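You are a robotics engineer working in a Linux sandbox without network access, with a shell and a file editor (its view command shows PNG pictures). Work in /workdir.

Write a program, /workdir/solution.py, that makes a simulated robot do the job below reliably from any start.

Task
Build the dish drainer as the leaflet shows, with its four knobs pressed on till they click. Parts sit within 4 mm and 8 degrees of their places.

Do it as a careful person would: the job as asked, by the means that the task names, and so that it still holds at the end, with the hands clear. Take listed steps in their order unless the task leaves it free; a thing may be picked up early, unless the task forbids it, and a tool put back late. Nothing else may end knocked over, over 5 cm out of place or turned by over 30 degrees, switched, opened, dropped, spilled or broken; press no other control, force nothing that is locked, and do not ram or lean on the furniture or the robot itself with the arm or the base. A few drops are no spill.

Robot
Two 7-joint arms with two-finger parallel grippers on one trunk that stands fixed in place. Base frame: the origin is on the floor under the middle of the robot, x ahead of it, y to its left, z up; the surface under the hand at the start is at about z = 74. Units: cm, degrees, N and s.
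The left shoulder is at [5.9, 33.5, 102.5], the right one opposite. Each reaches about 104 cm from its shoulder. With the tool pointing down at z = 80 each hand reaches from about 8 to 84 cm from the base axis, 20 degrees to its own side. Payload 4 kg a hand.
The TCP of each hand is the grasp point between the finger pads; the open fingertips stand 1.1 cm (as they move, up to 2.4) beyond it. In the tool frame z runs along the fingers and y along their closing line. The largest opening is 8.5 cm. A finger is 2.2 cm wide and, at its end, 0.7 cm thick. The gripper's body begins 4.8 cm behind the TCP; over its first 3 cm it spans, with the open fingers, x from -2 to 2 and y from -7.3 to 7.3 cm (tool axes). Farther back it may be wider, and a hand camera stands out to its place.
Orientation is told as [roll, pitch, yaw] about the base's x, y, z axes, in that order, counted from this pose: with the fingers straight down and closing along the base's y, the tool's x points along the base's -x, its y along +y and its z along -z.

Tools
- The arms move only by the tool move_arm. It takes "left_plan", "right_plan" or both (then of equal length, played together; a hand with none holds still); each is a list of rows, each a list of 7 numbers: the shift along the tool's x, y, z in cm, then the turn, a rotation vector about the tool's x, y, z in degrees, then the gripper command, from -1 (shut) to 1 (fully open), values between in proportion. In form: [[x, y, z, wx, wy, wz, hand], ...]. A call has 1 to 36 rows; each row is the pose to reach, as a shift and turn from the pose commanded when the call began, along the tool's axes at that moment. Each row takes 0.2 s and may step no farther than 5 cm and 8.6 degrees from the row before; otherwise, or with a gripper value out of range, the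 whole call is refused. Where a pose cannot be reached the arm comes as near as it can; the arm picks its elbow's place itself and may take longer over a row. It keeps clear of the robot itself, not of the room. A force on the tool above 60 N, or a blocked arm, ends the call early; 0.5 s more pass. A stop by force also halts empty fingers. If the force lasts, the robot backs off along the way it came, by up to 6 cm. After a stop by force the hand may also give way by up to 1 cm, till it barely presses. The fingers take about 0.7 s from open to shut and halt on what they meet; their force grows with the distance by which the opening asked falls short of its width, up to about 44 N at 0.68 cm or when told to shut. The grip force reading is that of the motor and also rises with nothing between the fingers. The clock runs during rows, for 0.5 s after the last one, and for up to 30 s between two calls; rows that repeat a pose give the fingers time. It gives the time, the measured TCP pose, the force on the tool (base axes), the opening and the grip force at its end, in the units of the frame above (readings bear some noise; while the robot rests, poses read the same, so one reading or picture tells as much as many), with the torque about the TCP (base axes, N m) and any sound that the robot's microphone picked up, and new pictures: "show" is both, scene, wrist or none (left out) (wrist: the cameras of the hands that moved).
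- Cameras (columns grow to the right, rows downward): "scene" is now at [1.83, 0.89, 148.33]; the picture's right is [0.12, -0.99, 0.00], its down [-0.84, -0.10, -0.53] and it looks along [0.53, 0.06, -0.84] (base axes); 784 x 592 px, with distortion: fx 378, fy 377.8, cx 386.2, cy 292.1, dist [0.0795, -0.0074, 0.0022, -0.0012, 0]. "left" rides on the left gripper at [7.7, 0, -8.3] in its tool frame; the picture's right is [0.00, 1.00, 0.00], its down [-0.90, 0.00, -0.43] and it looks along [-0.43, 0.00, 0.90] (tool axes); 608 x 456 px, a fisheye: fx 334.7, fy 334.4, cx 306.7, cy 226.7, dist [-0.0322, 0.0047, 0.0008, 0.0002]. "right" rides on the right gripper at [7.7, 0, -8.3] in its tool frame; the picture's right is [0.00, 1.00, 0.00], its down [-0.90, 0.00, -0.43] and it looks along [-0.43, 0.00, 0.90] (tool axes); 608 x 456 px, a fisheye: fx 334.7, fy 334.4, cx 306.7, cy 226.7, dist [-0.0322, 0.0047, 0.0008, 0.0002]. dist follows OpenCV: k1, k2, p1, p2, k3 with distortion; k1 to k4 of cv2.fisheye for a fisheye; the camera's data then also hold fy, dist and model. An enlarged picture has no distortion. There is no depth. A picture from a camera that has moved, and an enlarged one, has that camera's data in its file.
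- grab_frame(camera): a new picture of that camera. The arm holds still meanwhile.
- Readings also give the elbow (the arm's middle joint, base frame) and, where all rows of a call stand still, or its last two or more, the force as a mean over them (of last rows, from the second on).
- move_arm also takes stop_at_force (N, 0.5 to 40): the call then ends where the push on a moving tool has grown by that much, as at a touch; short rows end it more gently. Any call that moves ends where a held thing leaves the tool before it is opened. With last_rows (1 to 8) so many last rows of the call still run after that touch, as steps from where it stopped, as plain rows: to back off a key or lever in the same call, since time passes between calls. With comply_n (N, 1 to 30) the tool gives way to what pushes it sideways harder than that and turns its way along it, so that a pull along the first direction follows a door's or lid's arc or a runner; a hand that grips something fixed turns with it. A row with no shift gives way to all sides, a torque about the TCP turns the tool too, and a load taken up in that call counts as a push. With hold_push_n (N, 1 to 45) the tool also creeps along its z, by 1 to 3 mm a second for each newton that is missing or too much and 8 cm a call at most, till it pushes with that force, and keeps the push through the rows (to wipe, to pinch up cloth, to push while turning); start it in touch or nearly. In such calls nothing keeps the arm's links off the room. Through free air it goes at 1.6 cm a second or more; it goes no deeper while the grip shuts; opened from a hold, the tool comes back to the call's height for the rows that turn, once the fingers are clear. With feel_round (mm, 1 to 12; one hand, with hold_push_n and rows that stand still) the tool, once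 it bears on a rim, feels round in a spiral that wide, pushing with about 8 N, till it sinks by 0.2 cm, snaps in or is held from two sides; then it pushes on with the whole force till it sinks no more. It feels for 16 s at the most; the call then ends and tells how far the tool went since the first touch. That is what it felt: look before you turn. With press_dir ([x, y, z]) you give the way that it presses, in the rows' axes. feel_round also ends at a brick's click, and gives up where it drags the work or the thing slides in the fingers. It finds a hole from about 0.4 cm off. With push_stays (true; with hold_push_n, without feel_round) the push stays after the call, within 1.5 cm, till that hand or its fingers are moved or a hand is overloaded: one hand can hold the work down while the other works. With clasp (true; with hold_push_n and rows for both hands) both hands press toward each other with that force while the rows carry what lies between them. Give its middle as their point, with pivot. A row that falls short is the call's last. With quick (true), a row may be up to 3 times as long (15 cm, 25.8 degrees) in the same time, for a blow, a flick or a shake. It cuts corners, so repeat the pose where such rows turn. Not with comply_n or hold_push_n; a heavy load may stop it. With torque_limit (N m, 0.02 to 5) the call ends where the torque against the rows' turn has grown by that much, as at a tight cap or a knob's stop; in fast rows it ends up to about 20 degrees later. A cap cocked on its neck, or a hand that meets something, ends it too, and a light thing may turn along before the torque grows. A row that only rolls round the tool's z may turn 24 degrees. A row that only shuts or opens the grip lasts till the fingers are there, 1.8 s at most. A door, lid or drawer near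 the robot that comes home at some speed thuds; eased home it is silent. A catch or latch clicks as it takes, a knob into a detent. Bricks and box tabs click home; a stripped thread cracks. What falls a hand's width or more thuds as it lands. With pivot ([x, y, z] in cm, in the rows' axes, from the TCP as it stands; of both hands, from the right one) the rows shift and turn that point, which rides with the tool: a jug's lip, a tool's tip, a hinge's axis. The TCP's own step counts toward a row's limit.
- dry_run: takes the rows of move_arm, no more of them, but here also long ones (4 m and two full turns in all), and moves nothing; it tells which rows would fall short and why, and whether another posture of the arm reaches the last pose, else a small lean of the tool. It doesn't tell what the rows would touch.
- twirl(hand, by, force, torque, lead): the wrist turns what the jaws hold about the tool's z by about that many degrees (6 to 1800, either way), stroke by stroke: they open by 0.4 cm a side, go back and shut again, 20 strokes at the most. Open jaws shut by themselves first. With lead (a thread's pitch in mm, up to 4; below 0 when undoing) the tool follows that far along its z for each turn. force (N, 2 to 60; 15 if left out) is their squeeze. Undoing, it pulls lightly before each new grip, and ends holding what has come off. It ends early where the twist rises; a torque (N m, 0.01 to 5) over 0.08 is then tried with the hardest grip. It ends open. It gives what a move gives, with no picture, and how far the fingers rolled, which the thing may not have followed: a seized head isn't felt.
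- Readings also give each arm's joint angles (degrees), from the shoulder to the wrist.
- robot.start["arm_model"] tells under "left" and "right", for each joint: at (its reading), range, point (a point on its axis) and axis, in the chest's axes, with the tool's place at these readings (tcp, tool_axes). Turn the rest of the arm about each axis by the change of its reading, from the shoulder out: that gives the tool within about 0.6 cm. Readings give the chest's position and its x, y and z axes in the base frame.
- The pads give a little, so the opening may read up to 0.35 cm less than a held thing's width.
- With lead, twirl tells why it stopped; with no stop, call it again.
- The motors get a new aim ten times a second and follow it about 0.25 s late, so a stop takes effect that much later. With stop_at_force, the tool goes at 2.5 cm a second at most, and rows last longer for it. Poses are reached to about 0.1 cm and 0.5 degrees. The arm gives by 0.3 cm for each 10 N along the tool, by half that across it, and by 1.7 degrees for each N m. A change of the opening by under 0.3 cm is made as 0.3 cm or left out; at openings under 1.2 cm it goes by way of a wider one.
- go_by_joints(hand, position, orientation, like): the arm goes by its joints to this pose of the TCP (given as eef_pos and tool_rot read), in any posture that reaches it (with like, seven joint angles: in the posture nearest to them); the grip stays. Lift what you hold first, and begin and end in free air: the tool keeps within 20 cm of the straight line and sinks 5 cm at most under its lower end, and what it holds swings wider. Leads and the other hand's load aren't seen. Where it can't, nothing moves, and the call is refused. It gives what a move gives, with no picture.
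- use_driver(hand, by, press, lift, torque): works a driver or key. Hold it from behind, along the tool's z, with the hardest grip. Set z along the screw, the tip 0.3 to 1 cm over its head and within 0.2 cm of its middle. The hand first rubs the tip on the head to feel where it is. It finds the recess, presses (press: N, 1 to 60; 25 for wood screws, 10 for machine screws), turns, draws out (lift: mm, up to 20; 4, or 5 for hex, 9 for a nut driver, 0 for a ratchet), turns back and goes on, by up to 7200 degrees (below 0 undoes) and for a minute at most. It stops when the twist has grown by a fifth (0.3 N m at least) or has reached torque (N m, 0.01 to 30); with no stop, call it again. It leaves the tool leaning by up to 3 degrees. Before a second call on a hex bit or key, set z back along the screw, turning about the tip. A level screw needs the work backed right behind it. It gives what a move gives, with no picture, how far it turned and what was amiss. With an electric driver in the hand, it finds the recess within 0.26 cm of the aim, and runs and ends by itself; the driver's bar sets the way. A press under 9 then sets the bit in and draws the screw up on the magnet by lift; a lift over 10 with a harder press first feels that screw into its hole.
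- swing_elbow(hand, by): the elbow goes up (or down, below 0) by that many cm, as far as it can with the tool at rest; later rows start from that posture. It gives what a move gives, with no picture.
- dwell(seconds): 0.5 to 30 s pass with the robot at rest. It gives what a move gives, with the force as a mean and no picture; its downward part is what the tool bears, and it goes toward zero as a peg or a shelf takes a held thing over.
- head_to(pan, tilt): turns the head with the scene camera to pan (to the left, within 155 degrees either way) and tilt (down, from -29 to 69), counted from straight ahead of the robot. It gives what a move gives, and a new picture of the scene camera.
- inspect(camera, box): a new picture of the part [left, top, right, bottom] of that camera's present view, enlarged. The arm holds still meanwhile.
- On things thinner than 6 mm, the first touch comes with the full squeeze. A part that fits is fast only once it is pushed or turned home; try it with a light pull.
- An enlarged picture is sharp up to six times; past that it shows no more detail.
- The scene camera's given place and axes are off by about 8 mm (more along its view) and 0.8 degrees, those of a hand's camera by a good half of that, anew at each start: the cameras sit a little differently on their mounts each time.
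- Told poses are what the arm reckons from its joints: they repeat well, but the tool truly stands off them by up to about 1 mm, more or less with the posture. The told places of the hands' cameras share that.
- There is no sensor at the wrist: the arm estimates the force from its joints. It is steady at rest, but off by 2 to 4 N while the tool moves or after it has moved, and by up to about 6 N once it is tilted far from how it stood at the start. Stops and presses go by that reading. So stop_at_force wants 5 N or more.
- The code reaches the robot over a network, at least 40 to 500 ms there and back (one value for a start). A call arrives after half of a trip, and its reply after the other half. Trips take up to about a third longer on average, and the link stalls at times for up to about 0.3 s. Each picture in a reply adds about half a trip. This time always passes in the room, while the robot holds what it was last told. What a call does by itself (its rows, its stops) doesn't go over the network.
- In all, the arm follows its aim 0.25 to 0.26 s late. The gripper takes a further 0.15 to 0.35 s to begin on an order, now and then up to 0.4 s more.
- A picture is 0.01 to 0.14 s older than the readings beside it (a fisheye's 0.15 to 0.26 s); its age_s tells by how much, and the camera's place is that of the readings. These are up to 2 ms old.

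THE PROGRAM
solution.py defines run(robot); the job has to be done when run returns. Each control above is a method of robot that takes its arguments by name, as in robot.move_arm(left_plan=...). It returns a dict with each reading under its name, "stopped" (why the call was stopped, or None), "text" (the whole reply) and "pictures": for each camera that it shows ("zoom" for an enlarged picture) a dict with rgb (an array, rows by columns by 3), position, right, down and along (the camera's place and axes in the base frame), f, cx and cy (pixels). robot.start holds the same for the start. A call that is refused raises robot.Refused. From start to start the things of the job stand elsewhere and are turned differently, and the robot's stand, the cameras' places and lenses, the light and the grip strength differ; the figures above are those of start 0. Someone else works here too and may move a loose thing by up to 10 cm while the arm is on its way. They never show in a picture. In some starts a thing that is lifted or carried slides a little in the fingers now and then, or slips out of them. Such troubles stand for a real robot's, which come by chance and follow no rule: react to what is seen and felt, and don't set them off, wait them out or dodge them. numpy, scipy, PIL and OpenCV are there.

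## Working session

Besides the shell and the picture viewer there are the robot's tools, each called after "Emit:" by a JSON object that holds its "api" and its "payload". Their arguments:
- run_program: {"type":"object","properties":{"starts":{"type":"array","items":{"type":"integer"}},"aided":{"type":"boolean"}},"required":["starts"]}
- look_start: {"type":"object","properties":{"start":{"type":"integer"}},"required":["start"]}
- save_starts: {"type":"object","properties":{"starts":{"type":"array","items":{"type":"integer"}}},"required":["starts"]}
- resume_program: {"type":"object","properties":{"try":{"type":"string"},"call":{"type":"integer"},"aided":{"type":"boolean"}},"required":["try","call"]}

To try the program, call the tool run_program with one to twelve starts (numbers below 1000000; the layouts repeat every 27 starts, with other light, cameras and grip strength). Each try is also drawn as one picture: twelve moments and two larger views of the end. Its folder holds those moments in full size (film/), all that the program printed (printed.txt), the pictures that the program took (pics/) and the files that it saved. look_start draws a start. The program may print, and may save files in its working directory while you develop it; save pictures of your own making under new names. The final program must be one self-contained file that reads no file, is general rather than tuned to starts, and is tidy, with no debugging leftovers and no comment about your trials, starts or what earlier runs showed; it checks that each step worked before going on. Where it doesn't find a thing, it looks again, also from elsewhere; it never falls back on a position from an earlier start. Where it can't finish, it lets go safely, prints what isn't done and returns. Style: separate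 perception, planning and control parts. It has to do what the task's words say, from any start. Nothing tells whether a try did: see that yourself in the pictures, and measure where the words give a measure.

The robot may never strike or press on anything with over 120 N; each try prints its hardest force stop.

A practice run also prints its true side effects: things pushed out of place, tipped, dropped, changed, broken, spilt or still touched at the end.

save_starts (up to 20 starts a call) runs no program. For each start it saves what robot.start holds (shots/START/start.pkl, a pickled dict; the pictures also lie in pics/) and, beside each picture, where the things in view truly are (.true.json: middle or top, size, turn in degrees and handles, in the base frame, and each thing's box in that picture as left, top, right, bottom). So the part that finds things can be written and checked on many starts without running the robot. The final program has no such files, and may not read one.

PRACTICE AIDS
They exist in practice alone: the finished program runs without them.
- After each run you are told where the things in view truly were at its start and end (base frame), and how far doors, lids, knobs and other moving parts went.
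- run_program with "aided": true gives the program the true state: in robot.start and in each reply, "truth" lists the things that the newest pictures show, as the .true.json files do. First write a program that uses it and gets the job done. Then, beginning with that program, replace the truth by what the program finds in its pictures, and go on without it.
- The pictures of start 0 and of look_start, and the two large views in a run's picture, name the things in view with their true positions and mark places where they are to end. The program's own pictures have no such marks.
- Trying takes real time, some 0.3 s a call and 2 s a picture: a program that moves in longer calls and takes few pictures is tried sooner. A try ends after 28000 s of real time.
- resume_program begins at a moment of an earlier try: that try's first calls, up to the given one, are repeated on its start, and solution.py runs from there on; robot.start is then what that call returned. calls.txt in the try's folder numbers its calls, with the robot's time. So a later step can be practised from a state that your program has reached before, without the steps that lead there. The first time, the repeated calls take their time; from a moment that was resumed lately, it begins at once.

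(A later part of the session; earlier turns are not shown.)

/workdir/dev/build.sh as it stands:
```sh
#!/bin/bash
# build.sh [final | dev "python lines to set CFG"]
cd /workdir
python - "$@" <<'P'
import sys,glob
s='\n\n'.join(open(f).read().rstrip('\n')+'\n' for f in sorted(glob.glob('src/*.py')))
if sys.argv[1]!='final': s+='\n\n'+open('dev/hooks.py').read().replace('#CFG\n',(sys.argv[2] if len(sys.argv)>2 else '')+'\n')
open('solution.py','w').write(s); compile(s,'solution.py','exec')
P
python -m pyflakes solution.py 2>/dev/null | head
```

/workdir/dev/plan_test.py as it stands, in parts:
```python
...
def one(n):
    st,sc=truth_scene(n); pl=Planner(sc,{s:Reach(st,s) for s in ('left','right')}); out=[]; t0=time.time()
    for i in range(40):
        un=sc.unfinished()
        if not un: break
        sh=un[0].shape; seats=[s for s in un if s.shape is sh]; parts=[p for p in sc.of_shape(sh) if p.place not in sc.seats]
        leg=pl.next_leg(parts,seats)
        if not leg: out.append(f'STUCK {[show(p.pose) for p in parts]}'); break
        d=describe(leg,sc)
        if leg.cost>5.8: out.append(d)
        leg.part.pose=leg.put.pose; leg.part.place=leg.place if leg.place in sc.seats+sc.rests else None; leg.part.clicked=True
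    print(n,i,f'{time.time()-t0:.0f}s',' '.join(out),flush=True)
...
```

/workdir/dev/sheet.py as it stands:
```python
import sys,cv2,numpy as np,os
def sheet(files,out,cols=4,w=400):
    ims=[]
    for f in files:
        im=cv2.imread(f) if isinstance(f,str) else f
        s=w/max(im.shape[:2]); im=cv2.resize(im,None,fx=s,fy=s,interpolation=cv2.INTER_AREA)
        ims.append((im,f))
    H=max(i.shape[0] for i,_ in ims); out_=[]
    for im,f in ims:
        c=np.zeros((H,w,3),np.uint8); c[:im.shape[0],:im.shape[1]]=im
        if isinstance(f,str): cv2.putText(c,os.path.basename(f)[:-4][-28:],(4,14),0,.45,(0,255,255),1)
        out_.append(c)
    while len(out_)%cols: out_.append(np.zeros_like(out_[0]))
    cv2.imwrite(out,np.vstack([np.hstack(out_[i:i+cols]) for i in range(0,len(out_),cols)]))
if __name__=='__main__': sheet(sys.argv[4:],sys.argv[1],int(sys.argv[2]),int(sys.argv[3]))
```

```bash
cd /workdir; cat src/80_handling.py src/90_job.py dev/hooks.py dev/ev.sh
```

```text
# ======================================================================================
# Control: handling the parts
# ======================================================================================

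class Carry:
    """One hand takes a part and sets it down in a place."""
    TRIES = 4

    def __init__(self, leg, rig, lookout, planner):
        self.leg, self.rig, self.lookout, self.planner = leg, rig, lookout, planner
        self.scene, self.part, self.grip = rig.scene, leg.part, leg.grip
        self.arm, self.camera = rig.arms[leg.side], rig.cameras[leg.side]
        self.held = inverse(leg.grip.tool)  # the part's pose in the tool frame

    def run(self):
        part, leg = self.part, self.leg
        part.pose = leg.pick.pose
        self.rig.park(but=self.arm)
        self.approach()
        origin = part.place or Place(part.shape, self.scene.table, inverse(self.scene.table.pose) @ part.pose)
        pick = dataclasses.replace(leg.pick, pose=part.pose)
        self.take()
        try:
            self.deliver(leg.place, leg.put)
        except Slipped:
            raise
        except Mishap:
            self.shun(leg.put, 6)
            self.give_up(origin, pick)
            raise

    def shun(self, hold, cost):
        self.planner.shunned.append((self.arm.side, hold.pose @ self.grip.tool, cost))

    def track(self):
        self.part.pose = self.arm.pose @ self.held

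    def tool_for(self, pose):
        return pose @ inverse(self.held)

    def look_at_part(self, shifts, turns):
        """Measures the part from the hand, and gives up the carry if it is not where it was."""
        part, before = self.part, self.part.pose
        views = [self.camera.look(part.skin, 2), self.lookout.head.look(part.skin, 2)]
        views[0].doubt = 0.01
        if not self.lookout.confirm(part, views, shifts, turns) or part.shape.gap(part.pose, before) > 0.8:
            part.examined = False
            raise Mishap(f"the {part.shape.name} is not where it was")

    def approach(self):
        """Brings the open fingers round the part."""
        arm, part = self.arm, self.part
        try:
            self.rig.travel(arm, self.tool_for(part.pose) @ shift(0, 0, -APPROACH), self.leg.pick.opening,
                            onward=self.leg.onward)
        except Mishap:
            self.shun(self.leg.pick, 6)
            raise
        self.look_at_part((0.25, 0.25, 0.04), (0.3, 0.3, 1.0))
        tool = self.tool_for(part.pose)
        try:
            arm.go(tool @ shift(0, 0, 1.5 - APPROACH))
            arm.go(tool, step=0.5, stop_at_force=10)
            if not arm.is_at(tool, 0.35):
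                self.shun(self.leg.pick, 4)
                part.examined = False
                raise Mishap("the fingers met something on their way")
            if not part.place:
                self.look_at_part((0.15, 0.15, 0.04), 0.3)
        except Mishap:
            self.back_off()
            raise

    def back_off(self):
        self.arm.go(self.arm.pose @ shift(0, 0, -APPROACH))

    def withdraw(self):
        """Takes the hand away from a part that has slipped out of it."""
        self.arm.set_fingers(self.leg.pick.opening)
        self.arm.go(self.arm.reach.leaned_into_reach(raised(self.arm.pose, 12)), step=2.0)

    def take(self):
        """Shuts the fingers on the part and lifts it out."""
        arm, part, pick = self.arm, self.part, self.leg.pick
        start = arm.pose
        arm.set_fingers(0)
        if -0.35 < arm.width - self.grip.width < 0.25:
            arm.held_width, part.place = arm.width, None
            self.held[[0, 2], 3] = (inverse(arm.pose) @ part.pose)[[0, 2], 3]
            lifted = arm.go(pick.lift(LIFT) @ start, step=0.5, stop_at_force=14)
            if lifted:
                return self.track()
            arm.go(start, step=0.5, stop_at_force=8)
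        elif arm.width < 0.3:
            self.lookout.phantoms.append(Body(part.shape, part.pose))
        arm.set_fingers(pick.opening)
        self.back_off()
        self.shun(pick, 4)
        part.examined = False
        raise Mishap(f"the {part.shape.name} could not be taken")

    def measure_in_hand(self, place):
        """Measures how the part sits in the hand, and gives the poses of the holder and of the posts below."""
        arm, part = self.arm, self.part
        posts = [self.scene.occupant(pin) for pin in place.pins]
        bodies = [part, place.holder, *posts] if place.depth else [part]
        pivot = frame(moved(part.pose, self.grip.anchor), arm.pose[:3, :3])
        guesses = [Guess(part.shape, part.pose, (0.2, 0.03, 0.35), 2.5 if part.shape is HOOP else (0.4, 2, 0.4), pivot)]
        guesses += [Guess(body.shape, body.pose, (0.12, 0.12, 0.04), (0, 0, 0.2)) for body in bodies[1:2]]
        guesses += [Guess(POST, post.pose, (0.1, 0.1, 0.04), (1, 1, 0)) for post in posts]
        points = np.vstack([part.skin, raised(place.pose, -2)[:3, 3]])
        views = [camera.look(points, 3) for camera in self.rig.cameras.values()]
        views[list(self.rig.cameras).index(arm.side)].doubt = 0.01
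        sightings = measure(guesses, views, self.scene.solids(*bodies))
        if sightings[0].support < CONVINCING[part.shape]:
            guesses[0] = Guess(part.shape, part.pose, (0.6, 0.05, 0.6), (4 if part.shape is HOOP else 0.5, 10, 1), pivot)
            sightings = measure(guesses, views, self.scene.solids(*bodies))
        if sightings[0].support >= CONVINCING[part.shape] - 0.1:
            self.held = inverse(arm.pose) @ sightings[0].pose
            self.track()
        return [sighting.pose for sighting in sightings[1:]] or [place.holder.pose]

    def deliver(self, place, hold):
        """Carries the part to a place, puts it in and lets go."""
        arm, spin = self.arm, inverse(place.pose) @ hold.pose
        hover = hold.lift(HOVER) @ hold.pose
        self.rig.travel(arm, self.tool_for(hover), part=self.part, onward=[self.tool_for(hold.pose)])
        for attempt in range(self.TRIES):
            self.track()
            holder, *posts = self.measure_in_hand(place)
            aside = frame(rotation(120 * attempt * Z) @ X * (0.12 if attempt > 1 else 0))
            if self.insert(place, aside @ holder @ place.offset @ spin, [aside @ post for post in posts]):
                return self.let_go(hold)
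            arm.go(self.tool_for(hover), step=1.0)
        raise Mishap(f"the {self.part.shape.name} does not go in")

    def insert(self, place, seated, posts):
        """Lowers the part till it bears, feeling for the hole if need be, and tells whether it is home."""
        arm, shape = self.arm, self.part.shape

        def short():
            self.track()
            return self.part.middle[2] - moved(seated, shape.middle)[2]

        way = [self.tool_for(pose) for pose in way_in(shape, seated, place.depth, posts)]
        arm.heard_click = False
        arm.go(way[0], step=1.0)
        arm.go(*way[1:], step=0.25, stop_at_force=8)
        if short() > 0.65 * place.depth > 0 and shape is not RAIL:
            arm.press_down(10, feel_round=4)
        if shape is KNOB and posts and short() < 0.9:
            for force in (12, 30):
                arm.press_down(force)
            self.part.clicked = arm.heard_click
            return True
        if 0.3 < short() < 0.65 * place.depth:
            arm.press_down(12, comply_n=2)
        return short() < (0.35 if place.depth else 0.8)

    def let_go(self, hold):
        """Opens the fingers, backs off and checks where the part has come to stand."""
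        self.track()
        part = self.part
        self.arm.set_fingers(hold.opening)
        self.back_off()
        views = [self.camera.look(part.skin, 2), self.lookout.head.look(part.skin, 2)]
        part.examined = self.lookout.confirm(part, views, 0.2, 1.5)
        rested = None if part.place else come_to_rest(part.shape, part.pose, self.scene)
        part.pose = part.pose if rested is None else rested

    def give_up(self, origin, pick):
        """Takes the part back to where it came from, or else lowers it till it bears and lets it go."""
        self.track()
        try:
            self.deliver(origin, pick)
        except Slipped:
            raise
        except Mishap:
            self.arm.go(raised(self.arm.pose, self.scene.level - self.part.skin[:, 2].min()), step=0.5, stop_at_force=8)
            self.let_go(pick)


def press_home(knob, rig, planner):
    """Presses a knob that sits on its pin down with the shut fingers."""
    top = moved(knob.pose, KNOB_HEIGHT * Z) + (fingertip_reach(0) + 1.5) * Z
    tools = np.array([tool_pose(top, 0 * X, heading) for heading in range(0, 360, 15)])
    choices = [(cost, side, tool) for side in rig.arms for cost, tool in zip(planner.effort(side, tools), tools)
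               if np.isfinite(cost) and has_room(rig.scene.obstacles(), [tool], 0)]
    if not choices:
        raise Stuck("no hand reaches a knob from above")
    _, side, tool = min(choices, key=lambda choice: choice[0])
    arm = rig.arms[side]
    rig.park(but=arm)
    rig.travel(arm, raised(tool, 2), 0)
    arm.heard_click = False
    arm.go(tool)
    arm.go(raised(tool, -2.2), step=0.25, stop_at_force=8)
    for force in (20, 38):
        arm.press_down(force)
    top_height = arm.pose[2, 3] - fingertip_reach(0)
    arm.go(raised(tool, 4))
    knob.clicked = arm.heard_click or abs(top_height - moved(knob.place.pose, KNOB_HEIGHT * Z)[2]) < 0.2
    knob.examined = knob.clicked
# ======================================================================================
# Control: the job
# ======================================================================================

class Job:
    """Follows the leaflet step by step, and puts right what goes wrong on the way."""
    TABLE_HEIGHT = 74.0  # roughly; it is measured with the board
    MOST_ACTIONS = 110

    def __init__(self, robot):
        self.scene = Scene(self.TABLE_HEIGHT)
        self.rig = Rig(robot, self.scene)
        self.lookout = Lookout(self.rig, self.scene)
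        self.planner = Planner(self.scene, {side: arm.reach for side, arm in self.rig.arms.items()})
        self.lost_near = {}    # for a shape, where a part of it was last known to be
        self.freeing = None    # the part for which others are being moved away
        self.cleared = set()   # the steps before which the knobs have been given room

    def survey(self):
        self.rig.open_the_view()
        self.lookout.calibrate_cameras()
        self.lookout.take_stock()

    def build(self):
        for _ in range(self.MOST_ACTIONS):
            with contextlib.suppress(Mishap):
                if self.advance():
                    return
        raise Stuck("too much has gone wrong")

    def advance(self):
        """Does the next thing that is due, and tells whether the drainer is finished."""
        scene = self.scene
        unfinished = scene.unfinished()
        doubtful = [part for part in scene.parts if part.place in scene.seats and not part.examined]
        if doubtful:
            return self.examine(doubtful[0])
        if not unfinished:
            self.lookout.review()
            return not scene.unfinished() and all(part.examined for part in scene.parts)
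        shape = unfinished[0].shape
        seats = [seat for seat in unfinished if seat.shape is shape]
        unpressed = [scene.occupant(seat) for seat in seats if scene.occupant(seat)]
        if unpressed:
            return press_home(unpressed[0], self.rig, self.planner)
        self.lookout.follow_cups()
        if scene.missing(shape):
            return self.lookout.find(shape, self.lost_near.get(shape))
        self.lookout.follow_board()
        if shape in (POST, RAIL) and shape not in self.cleared:
            return self.free_knobs(shape)
        parts = [part for part in scene.of_shape(shape) if part.place not in scene.seats]
        leg = None if self.freeing else self.planner.next_leg(parts, seats)
        if leg:
            return self.carry(leg)
        return self.make_room(parts, seats)

    def examine(self, part):
        self.lost_near[part.shape] = part.middle
        self.lookout.examine(part)

    def carry(self, leg):
        """Carries out a leg, once its part has been seen from near by."""
        if not leg.part.examined:
            return self.examine(leg.part)
        carry = Carry(leg, self.rig, self.lookout, self.planner)
        try:
            carry.run()
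        except Slipped:
            carry.track()
            self.scene.parts.remove(leg.part)
            self.lost_near[leg.part.shape] = leg.part.middle
            carry.withdraw()
            self.lookout.review(leg.part.middle)

    def free_knobs(self, shape):
        """Moves a knob away that the drainer's frame would put out of reach."""
        board = self.scene.board
        for knob in self.scene.of_shape(KNOB):
            if board.solids.distance(knob.skin, 9).min() < 6:
                if not knob.examined:
                    return self.examine(knob)
                leg = self.planner.hemmed_in(knob) and self.planner.aside(knob, board.skin, 8)
                if leg:
                    return self.carry(leg)
        self.cleared.add(shape)

    def make_room(self, parts, seats):
        """No part can go to its seat as things lie: looks at them again, or moves what is in the way."""
        scene, planner = self.scene, self.planner
        unseen = [part for part in parts if not part.examined]
        if unseen:
            return self.examine(unseen[0])
        raise Stuck(f"no hand can bring a {seats[0].shape.name} to its place")

    def finish(self, trouble):
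        """Leaves the hands empty and clear, and tells what is not done."""
        with contextlib.suppress(Mishap):
            self.rig.park()
        undone = collections.Counter(seat.shape.name for seat in self.scene.unfinished())
        if trouble:
            listed = ", ".join(f"{count} x {name}" for name, count in undone.items()) or "the whole drainer"
            print(f"Stopped because {trouble}. Not done: {listed}.")
        else:
            print("The drainer is built, and its four knobs have clicked.")


def run(robot):
    job, trouble = Job(robot), None
    try:
        job.survey()
        job.build()
    except (Stuck, Mishap, robot.Refused) as error:
        trouble = error
    job.finish(trouble)
# ---- DEV ONLY: logging, truth comparison, state dumps, injected drops
import pickle,time,builtins,os,traceback,json
CFG=dict(save_views=True,drops=None,state=None,stop_after=None)
#CFG
np.set_printoptions(precision=2,suppress=True,linewidth=200)
def log(*a):
    with open('out.txt','a') as f: builtins.print(f'{TAP.n:4d} {time.time()-TAP.t0:5.0f}',' '*TAP.depth,*a,file=f)
SHAPES={s.name:s for s in (TABLE,BOARD,HOOP_TRAY,POST_TRAY,LEAFLET,HOOP,CUP,POST,RAIL,KNOB)}
class Pk(pickle.Pickler):
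    def persistent_id(s,o):
        if isinstance(o,Shape): return ('shape',o.name)
        if isinstance(o,Tap): return ('tap',)
        if isinstance(o,type) and globals().get(o.__name__) is o: return ('cls',o.__name__)
class Upk(pickle.Unpickler):
    def persistent_load(s,p): return SHAPES[p[1]] if p[0]=='shape' else TAP if p[0]=='tap' else globals()[p[1]]
class Tap:
    def __init__(s,robot): s.r=robot; s.start=robot.start; s.Refused=robot.Refused; s.n=0; s.t0=time.time(); s.depth=0; s.truth=[]; s.pic=None; s.carry=None
    def __getattr__(s,name):
        f=getattr(s.r,name)
        def g(**kw):
            r=f(**kw); s.n+=1
            if r.get('truth'): s.truth=r['truth']
            if name=='inspect': s.pic=r['pictures']['zoom']
            ex=[l[:170] for l in r['text'].split('\n') if not l.startswith(('left_','right_','time','chest','head','truth','hardest','stops so','left joints','right joints'))]
            if 'leant' in r['text']: builtins.print('LEANT',s.n)
            if name!='inspect' and ('leant' in r['text'] or r.get('stopped') or 'short' in r['text'] or r.get('heard') or 'hold_push_n' in kw):
                sd='left' if 'left_plan' in kw else 'right'; log('  >',name,{k:v for k,v in kw.items() if 'plan' not in k and k!='press_dir'},r.get(sd+'_eef_pos'),r.get(sd+'_wrist_force'),ex)
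            return r
        return g
NAMES={'hoop':'plate hoop','cup':'cutlery cup','post':'corner post','rail':'side rail','knob':'post knob','board':'drip board'}
def sp(shape,pose):
    m=moved(pose,shape.middle); s=f"{shape.name} {m} tilt {angle(pose[:3,2],Z):.1f}"
    T=[t for t in TAP.truth if t['name']==NAMES.get(shape.name)]
    if T:
        t=min(T,key=lambda t:np.linalg.norm(m-t['centre'])); s+=f" [err {m-t['centre']} t{t['tilt']}]"
    return s
def fmt(o):
    if isinstance(o,Body): return sp(o.shape,o.pose)+(' placed' if getattr(o,'place',None) else '')
    if isinstance(o,Sighting): return f"S({o.pose[:3,3]} up {o.pose[2,:3]} sup {o.support:.2f} ev {o.evidence:.0f} seen {o.seen:.1f})"
    if isinstance(o,Leg): return f"Leg({fmt(o.part)} {o.side} grip {GRIPS[o.part.shape].index(o.grip)} tilt {angle((o.pick.pose@o.grip.tool)[:3,2],-Z):.0f}/{angle((o.put.pose@o.grip.tool)[:3,2],-Z):.0f} -> {o.put.pose[:3,3]} d{o.place.depth} cost {o.cost:.1f})"
    if isinstance(o,Shape): return o.name
    if isinstance(o,(list,tuple)) and o and isinstance(o[0],Sighting): return ' '.join(map(fmt,o[:3]))
    if isinstance(o,(bool,np.bool_,float,str)) or (isinstance(o,np.ndarray) and o.size==3): return str(o)
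    return ''
def trace(owner,name,before=True,after=None):
    f=getattr(owner,name) if owner else globals()[name]
    def g(*a,**k):
        if before: log(name,*filter(None,map(fmt,a)))
        TAP.depth+=1
        try: r=f(*a,**k)
        except Exception as e:
            TAP.depth-=1
            if not getattr(e,'logged',0): log(name,'!!',type(e).__name__,e); e.logged=1
            raise
        TAP.depth-=1
        t=after(r,*a) if after else fmt(r)
        if t: log(name,'=',t)
        return r
    setattr(owner,name,g) if owner else globals().__setitem__(name,g)
def dump(name,o):
    os.makedirs('d',exist_ok=True)
    with open(f'd/{name}.pkl','wb') as f: Pk(f).dump(o)
_look=Camera.look
def look(s,points,margin):
    v=_look(s,points,margin); v.n=TAP.n; v.cam=s.name
    if CFG['save_views']:
        os.makedirs('d',exist_ok=True); cv2.imwrite(f'd/v{TAP.n}.jpg',TAP.pic['rgb'][...,::-1],[1,95])
        dump(f'v{TAP.n}',dict(pic={k:x for k,x in TAP.pic.items() if k!='rgb'},pose=v.pose,S=v.robot_solids,white=s.white,cam=s.name,truth=TAP.truth,parts=[(p.shape,p.pose) for p in JOB.scene.parts]))
    return v
Camera.look=look
_measure=measure; LAST=[]
def measure(g,v,s):
    r=_measure(g,v,s); LAST[:]=[(q,x) for q,x in zip(g,r)]; return r
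def last(): return ' | '.join(f"{q.shape.name} {q.value*q.spread} sup {x.support:.2f} seen {x.seen:.1f}" for q,x in LAST)
for o,n in ((Lookout,'find'),(Lookout,'sight'),(Lookout,'review'),(Job,'carry'),(Carry,'give_up'),(None,'press_home'),(Job,'make_room')): trace(o,n)
trace(None,'locate',False,lambda r,*a:f"{a[0].name} {len(a[1])} views {[v.n for v in a[2]]} {fmt(r)}")
trace(Lookout,'examine',True,lambda r,s,p:fmt(p) if p in s.scene.parts else 'gone')
trace(Lookout,'confirm',False,lambda r,s,p,*a:f"{r} {fmt(p)} {last()}")
trace(Carry,'measure_in_hand',False,lambda r,s,p:f"{fmt(s.part)} {last()}")
trace(Carry,'insert',False,lambda r,s,p,seated,posts:f"{r} off {s.part.middle-moved(seated,s.part.shape.middle)} click {s.part.clicked}")
trace(Carry,'take',False,lambda r,s:f"width {s.arm.width}")
trace(None,'find_swing',False,lambda r,*a:f'from {a[1].round()} to {r and r[1][-1].round()} stages {r and len(r[1])}')
trace(Job,'advance',False,lambda r,*a:'')
trace(Lookout,'take_stock',False,lambda r,s:'\n   '.join(fmt(b) for b in [s.scene.board,s.scene.leaflet,*s.scene.trays,*s.scene.of_shape(CUP),*s.scene.of_shape(KNOB)] if b)+f' bare {len(s.scene.bare_spots)}')
_adv=Job.advance
def advance(s):
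    fm,ef=s.lookout.first_map,s.planner.efforts; s.lookout.first_map=None; s.planner.efforts={}; dump(f's{TAP.n}',s); s.lookout.first_map=fm; s.planner.efforts=ef
    if not os.path.exists('d/map.pkl'): dump('map',fm)
    if CFG['stop_after'] and CFG['stop_after'](s): raise Stuck('dev stop')
    return _adv(s)
Job.advance=advance
_init=Job.__init__
def init(s,robot):
    global JOB; JOB=s
    if not CFG['state']: return _init(s,robot)
    run_,n=CFG['state']; s.__dict__=Upk(open(f'/workdir/runs/{run_}/d/s{n}.pkl','rb')).load().__dict__; TAP.n=n
    s.lookout.first_map=Upk(open(f'/workdir/runs/{run_}/d/map.pkl','rb')).load(); Job.survey=lambda s:None
Job.__init__=init
_run=run
def run(robot):
    global TAP; TAP=Tap(robot)
    try: _run(TAP)
    except Exception: log(traceback.format_exc()); builtins.print('CRASH',traceback.format_exc()[-300:])
    log('END',[(s.shape.name,np.round(s.miss(JOB.scene.occupant(s).pose),1).tolist()) for s in JOB.scene.seats if JOB.scene.occupant(s) and s.miss(JOB.scene.occupant(s).pose)[0]>.25])
    builtins.print('calls',TAP.n,'secs',round(time.time()-TAP.t0))
#!/bin/bash
# ev.sh run [fromcall] [tocall]: events of a run, short
awk -v a=${2:-0} -v b=${3:-99999} '$1>=a && $1<=b' runs/$1/out.txt | grep -E '!!|confirm = False|insert = False|END|examine =|carry Leg|find |give_up|press_home|make_room|review|Trace|Error' | sed -E 's/ +/ /g; s/\[err[^]]*\] t[0-9]+\]//g; s/tilt 0\.[0-9] //' | cut -c1-${W:-150}
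```

```bash
cd /workdir; export OMP_NUM_THREADS=1; sed -i "s/pl=Planner(sc,{s:Reach(st,s) for s in ('left','right')})/pl=Planner(sc,reaches_of(st))/" dev/plan_test.py; cat dev/lib.py; time timeout 560 python dev/plan_test.py
```

```text
import glob,sys,json,pickle,time
_src=''.join(open(f).read()+'\n\n' for f in sorted(glob.glob('/workdir/src/*.py')))
open('/tmp/_sol.py','w').write(_src)
exec(compile(_src,'/tmp/_sol.py','exec'))
sys.path.insert(0,'/workdir/dev')
from sheet import sheet
np.set_printoptions(precision=3,suppress=True,linewidth=180)
def told(p):
    u,_,vt=np.linalg.svd(np.array([p['right'],p['down'],p['along']],float).T); return frame(p['position'],u@vt)
def loadpic(f):
    d=json.load(open(f[:-4]+'.json')); d['rgb']=cv2.imread(f)[...,::-1].copy(); return d
def rgb_of(v):
    l,g,w=v.shades.transpose(2,0,1); r=l-g/3+2*w/3
    return np.clip(np.exp(np.dstack([r-2*w,r+g,r]))-12,0,255).astype(np.uint8)
def overlay(v,items,solids=None,scale=1,gain=1.3):
    im=cv2.resize(np.clip(rgb_of(v)*gain,0,255).astype(np.uint8),None,fx=scale,fy=scale,interpolation=cv2.INTER_CUBIC)
    for k,(s,p) in enumerate(items):
        o=v.visible(s,p,sum((a.solids.at(b) for j,(a,b) in enumerate(items) if j!=k),solids or Solids()))
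        for u,c in zip(v.project(o.points),o.cues):
            x,y=np.round((u+.5)*scale-.5).astype(int); im[y,x:x+1+(scale>1)]=[(0,0,255),(255,0,255),(255,255,0),(0,255,255)][c[0]]
    return im
def yaw_of(p): return np.degrees(np.arctan2(p[1,0],p[0,0]))
def show(p): return f'{p[:3,3].round(2)} yaw {yaw_of(p):.1f} tilt {angle(p[:3,2],Z):.1f}'
def loadrun(run):
    out=[]
    for tag,c,pic,pose,rs,truth,arms in pickle.load(open(run+'/data.pkl','rb')):
        S=Solids(rs['poses'],rs['halves'],rs['rounds']); out.append(dict(tag=tag,cam=c,pic=pic,pose=pose,S=S,truth=truth,arms=arms))
    return out
def mkview(d,corr=None): 
    v=View(d['pic'],d['pose']@(corr[d['cam']] if corr else np.eye(4)),d['S']); return v
RUNS=sorted(glob.glob('/workdir/runs/01[012]_*'))
CAL=pickle.load(open('/workdir/dev/cal.pkl','rb'))
KIND={'plate hoop':HOOP,'cutlery cup':CUP,'corner post':POST,'side rail':RAIL,'post knob':KNOB}
HALF={'hoop':4.05,'cup':4.25,'post':5,'rail':.5,'knob':.9}
def tpose(t):
    s=KIND[t['name']]; yaw=t['yaw']+(90 if s is HOOP else 0)
    return s,frame(np.array(t['centre'])-HALF[s.name]*Z,rotation(yaw*Z))
def bgr(d): return d['pic']['rgb'][...,::-1].copy()
{'hoop': 146, 'cup': 13, 'post': 23, 'rail': 62, 'knob': 38}
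1 19 21s kR45/0~(24.2) kL55/35~(10.7)
2 17 1s 
3 17 1s 
4 17 10s 
5 17 1s rR15/15(2.0)
6 17 2s rL30/30(2.7) kR15/15(2.2) kR15/15(2.2)
7 17 2s kL15/15(2.2)
0 21 46s cL47/45(4.3) kR15/15(2.8) kR55/35~(11.3) kL0/0~(18.3) kR15/15~(17.1) kR55/35~(10.8)
9 17 2s kR15/15(2.1)
10 17 2s cL47/45(4.4) kL15/15(2.1)
11 17 1s 
12 17 1s 
8 19 36s kR35/55~(21.9) kL45/45~(11.5)
14 17 1s 
13 19 58s kL45/45~(22.3) kR55/35~(11.0)
16 17 1s 
17 18 5s rR15/15(2.0) kR55/35~(11.2)
15 21 106s kR0/0~(16.6) kL55/35~(10.6) kR35/55~(22.2) kL45/45~(11.5)
19 17 1s 
20 17 1s 
21 16 5s STUCK ['[ 67.53 -14.48  75.08] yaw -101.0 tilt 90.0']
22 17 11s kR15/15(2.1)
23 17 1s kL15/15(2.5)
24 17 1s 
18 19 164s kL15/15~(17.0) kL55/35~(10.7)
26 17 22s kL15/15(2.3)
25 19 140s kL0/0~(17.3) kR55/35~(10.8)
real	5m42.420s
user	10m5.944s
sys	0m34.289s
```

```bash
cd /workdir; cat runs/014_start13/out.txt | cut -c1-250 | tail -20; ls runs/014_start13/d; cat runs/014_start13/calls.txt | cut -c1-120 | tail -60
```

```text
  24    75    > move_arm {} [38.91, -7.86, 95.83] [-0.4, 0.5, 0.6] ['right hand out of reach, approached as far as the arm can: row 13 (row 13: joint 1 at its end (1 is at the shoulder); short by 2.6 cm and 3.0 degrees)', "right joints allow a turn a
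  25    76    > move_arm {} [38.89, -7.78, 95.94] [0.0, -0.1, -1.7] ['right hand out of reach, approached as far as the arm can: row 2 (row 2: joint 1 at its end (1 is at the shoulder); short by 1.4 cm and 6.0 degrees)', "right joints allow a turn ab
  26    79    > move_arm {} [39.16, -6.63, 97.29] [0.0, 0.3, -0.7] ['right hand out of reach, approached as far as the arm can: row 6 (row 6: joint 1 at its end (1 is at the shoulder); short by 0.3 cm and 4.0 degrees)', "right joints allow a turn abo
  27    81    > move_arm {} [39.49, -4.64, 99.4] [-0.3, 0.0, -0.3] ['right hand out of reach, approached as far as the arm can: row 7 (row 7: joint 1 at its end (1 is at the shoulder); short by 0.5 cm and 8.0 degrees)', "right joints allow a turn abo
  28    84    > move_arm {} [39.49, -3.93, 100.14] [-0.6, 0.3, -0.3] ['right hand out of reach, approached as far as the arm can: row 3 (row 3: joint 1 at its end (1 is at the shoulder); short by 0.3 cm and 4.0 degrees)', "right joints allow a turn a
  29    86    > move_arm {} [39.31, -3.92, 100.18] [0.2, 0.5, 1.0] ['right hand out of reach, approached as far as the arm can: row 2 (row 2: joint 1 at its end (1 is at the shoulder); short by 0.5 cm and 4.0 degrees)', "right joints allow a turn abo
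  30    87    > move_arm {} [39.26, -3.92, 100.16] [0.2, 1.0, 0.7] ['right hand out of reach, approached as far as the arm can: row 1 (row 1: joint 1 at its end (1 is at the shoulder); short by 0.7 cm and 7.0 degrees)', "right joints allow a turn abo
  31    88    > move_arm {} [39.25, -3.93, 100.15] [0.3, 0.9, 0.7] ['right hand out of reach, approached as far as the arm can: row 1 (row 1: joint 1 at its end (1 is at the shoulder); short by 0.7 cm and 7.0 degrees)', "right joints allow a turn abo
  32    89    > move_arm {} [39.25, -3.94, 100.15] [0.6, 0.2, 0.8] ['right hand out of reach, approached as far as the arm can: row 1 (row 1: joint 1 at its end (1 is at the shoulder); short by 0.8 cm and 7.0 degrees)', "right joints allow a turn abo
  33    90    > move_arm {} [39.26, -3.92, 100.24] [0.4, -0.2, 0.3] ['right hand out of reach, approached as far as the arm can: row 1 (row 1: joint 1 at its end (1 is at the shoulder); short by 0.8 cm and 8.0 degrees)', "right joints allow a turn ab
  42   114    > move_arm {} [34.77, -2.55, 100.8] [-0.1, 0.2, -0.1] ['right hand out of reach, approached as far as the arm can: row 19 (row 19: joint 1 at its end (1 is at the shoulder); short by 0.4 cm and 3.0 degrees)', "right joints allow a turn 
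  43   115    > move_arm {} [34.77, -2.54, 100.94] [-0.7, 0.3, -0.1] ['right hand out of reach, approached as far as the arm can: row 1 (row 1: joint 1 at its end (1 is at the shoulder); short by 0.5 cm and 4.0 degrees)', "right joints allow a turn a
  45   121  END []
v10.jpg
v10.pkl
v12.jpg
v12.pkl
v14.jpg
v14.pkl
v16.jpg
v16.pkl
v18.jpg
v18.pkl
v20.jpg
v20.pkl
v36.jpg
v36.pkl
v39.jpg
v39.pkl
v41.jpg
v41.pkl
v8.jpg
v8.pkl
v9.jpg
v9.pkl
1 4.5 s move_arm
2 8.8 s move_arm
3 10.5 s move_arm
4 14.8 s move_arm
5 19.1 s move_arm
6 20.8 s move_arm
7 22.1 s head_to
8 22.4 s inspect
9 24.0 s inspect
10 24.8 s inspect
11 30.4 s move_arm
12 30.7 s inspect
13 33.9 s move_arm
14 34.1 s inspect
15 38.2 s move_arm
16 38.4 s inspect
17 42.4 s move_arm
18 42.6 s inspect
19 45.7 s move_arm
20 45.9 s inspect
21 52.3 s move_arm
22 56.4 s move_arm
23 59.7 s move_arm
24 64.0 s move_arm
25 65.1 s move_arm
26 67.0 s move_arm
27 69.2 s move_arm
28 70.5 s move_arm
29 71.6 s move_arm
30 72.5 s move_arm
31 73.4 s move_arm
32 74.3 s move_arm
33 75.2 s move_arm
34 79.9 s move_arm
35 81.8 s move_arm
36 82.0 s inspect
37 86.7 s move_arm
38 90.4 s move_arm
39 90.7 s inspect
40 93.7 s move_arm
41 93.9 s inspect
42 98.7 s move_arm
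43 99.5 s move_arm
44 104.1 s move_arm
45 108.6 s move_arm
```

```bash
cd /workdir; dev/build.sh dev "CFG['stop_after']=lambda j: len(j.scene.unfinished())<=10"
```

```text
(no output)
```

Emit:
{"api": "run_program", "payload": {"starts": [13,0], "aided": true}}

```text
start 13: the program ran to its end; ended at 371 s after 279 calls; force stops 0; side effects: none; picture: runs/017_start13/film.png
truly, at the start (base frame, cm): drip board middle [41.1, -2.0, 75.9], turned -86.0 degrees; plate hoop middle [31.9, 38.0, 79.3], turned -91.0 degrees; plate hoop middle [31.8, 33.5, 79.3], turned -91.0 degrees; plate hoop middle [31.7, 29.0, 79.3], turned -91.0 degrees; plate hoop middle [31.6, 24.5, 79.3], turned -91.0 degrees; plate hoop middle [31.5, 20.0, 79.3], turned -91.0 degrees; cutlery cup middle [36.7, 48.2, 78.2], turned 46.0 degrees; cutlery cup middle [47.1, 27.5, 79.4], turned 131.0 degrees; corner post middle [29.4, -23.5, 80.2], turned -90.0 degrees; corner post middle [36.4, -23.5, 80.2], turned -90.0 degrees; corner post middle [43.4, -23.5, 80.2], turned -90.0 degrees; corner post middle [50.4, -23.5, 80.2], turned -90.0 degrees; side rail middle [39.9, -36.0, 76.5], turned 0.0 degrees; side rail middle [39.9, -41.8, 76.5], turned 0.0 degrees; post knob middle [20.7, -19.6, 74.9], turned -178.0 degrees; post knob middle [26.2, -15.2, 74.9], turned -36.0 degrees
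truly, at the end (base frame, cm): drip board middle [41.1, -2.0, 75.9], turned -86.0 degrees; plate hoop middle [40.3, 9.8, 79.7], turned -86.0 degrees; plate hoop middle [40.6, 6.6, 79.7], turned -86.0 degrees; plate hoop middle [40.8, 3.4, 79.7], turned -86.0 degrees; plate hoop middle [40.9, 0.2, 79.7], turned -86.0 degrees; plate hoop middle [41.2, -3.0, 79.7], turned -86.0 degrees; cutlery cup middle [38.1, -10.5, 79.8], turned 13.0 degrees; cutlery cup middle [45.4, -10.0, 79.8], turned 108.0 degrees; corner post middle [29.4, -23.5, 80.2], turned -90.0 degrees; corner post middle [36.4, -23.5, 80.2], turned -90.0 degrees; corner post middle [43.4, -23.5, 80.2], turned -90.0 degrees; corner post middle [50.4, -23.5, 80.2], turned -90.0 degrees; side rail middle [39.9, -36.0, 76.5], turned 0.0 degrees; side rail middle [39.9, -41.8, 76.5], turned 0.0 degrees; post knob middle [20.7, -19.6, 74.9], turned -178.0 degrees; post knob middle [26.2, -15.2, 74.9], turned -36.0 degrees
Stopped because dev stop. Not done: 4 x post, 2 x rail, 4 x knob.
calls 279 secs 412

start 0: the program ran to its end; ended at 542 s after 360 calls; force stops 0; side effects: none; picture: runs/017_start0/film.png
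truly, at the start (base frame, cm): drip board middle [55.0, 9.8, 75.9], turned -92.0 degrees; plate hoop middle [46.1, 50.4, 79.3], turned -91.0 degrees; plate hoop middle [46.1, 45.9, 79.3], turned -91.0 degrees; plate hoop middle [46.0, 41.4, 79.3], turned -91.0 degrees; plate hoop middle [46.0, 36.9, 79.3], turned -91.0 degrees; plate hoop middle [45.9, 32.4, 79.3], turned -91.0 degrees; cutlery cup middle [62.3, 45.8, 79.4], turned 126.0 degrees; cutlery cup middle [70.9, 34.7, 76.8], turned -82.0 degrees; corner post middle [44.4, -13.5, 80.2], turned -90.0 degrees; corner post middle [51.4, -13.5, 80.2], turned -90.0 degrees; corner post middle [58.4, -13.5, 80.2], turned -90.0 degrees; corner post middle [65.4, -13.5, 80.2], turned -90.0 degrees; side rail middle [54.9, -26.0, 76.5], turned 0.0 degrees; side rail middle [54.9, -31.8, 76.5], turned 0.0 degrees; post knob middle [57.6, -36.9, 75.1], turned -11.0 degrees; post knob middle [37.5, -20.7, 75.1], turned 79.0 degrees
truly, at the end (base frame, cm): drip board middle [55.0, 9.8, 75.9], turned -92.0 degrees; plate hoop middle [55.4, 21.6, 79.7], turned -92.0 degrees; plate hoop middle [55.3, 18.5, 79.7], turned -92.0 degrees; plate hoop middle [55.1, 15.2, 79.7], turned -92.0 degrees; plate hoop middle [55.0, 12.0, 79.7], turned -92.0 degrees; plate hoop middle [54.9, 8.8, 79.7], turned -92.0 degrees; cutlery cup middle [58.3, 1.4, 79.8], turned 81.0 degrees; cutlery cup middle [51.1, 1.6, 79.8], turned -64.0 degrees; corner post middle [44.4, -13.5, 80.2], turned -90.0 degrees; corner post middle [51.4, -13.5, 80.2], turned -90.0 degrees; corner post middle [58.4, -13.5, 80.2], turned -90.0 degrees; corner post middle [65.4, -13.5, 80.2], turned -90.0 degrees; side rail middle [54.9, -26.0, 76.5], turned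 0.0 degrees; side rail middle [54.9, -31.8, 76.5], turned 0.0 degrees; post knob middle [57.6, -36.9, 75.1], turned -11.0 degrees; post knob middle [37.5, -20.7, 75.1], turned 79.0 degrees
Stopped because dev stop. Not done: 4 x post, 2 x rail, 4 x knob.
calls 360 secs 615
```

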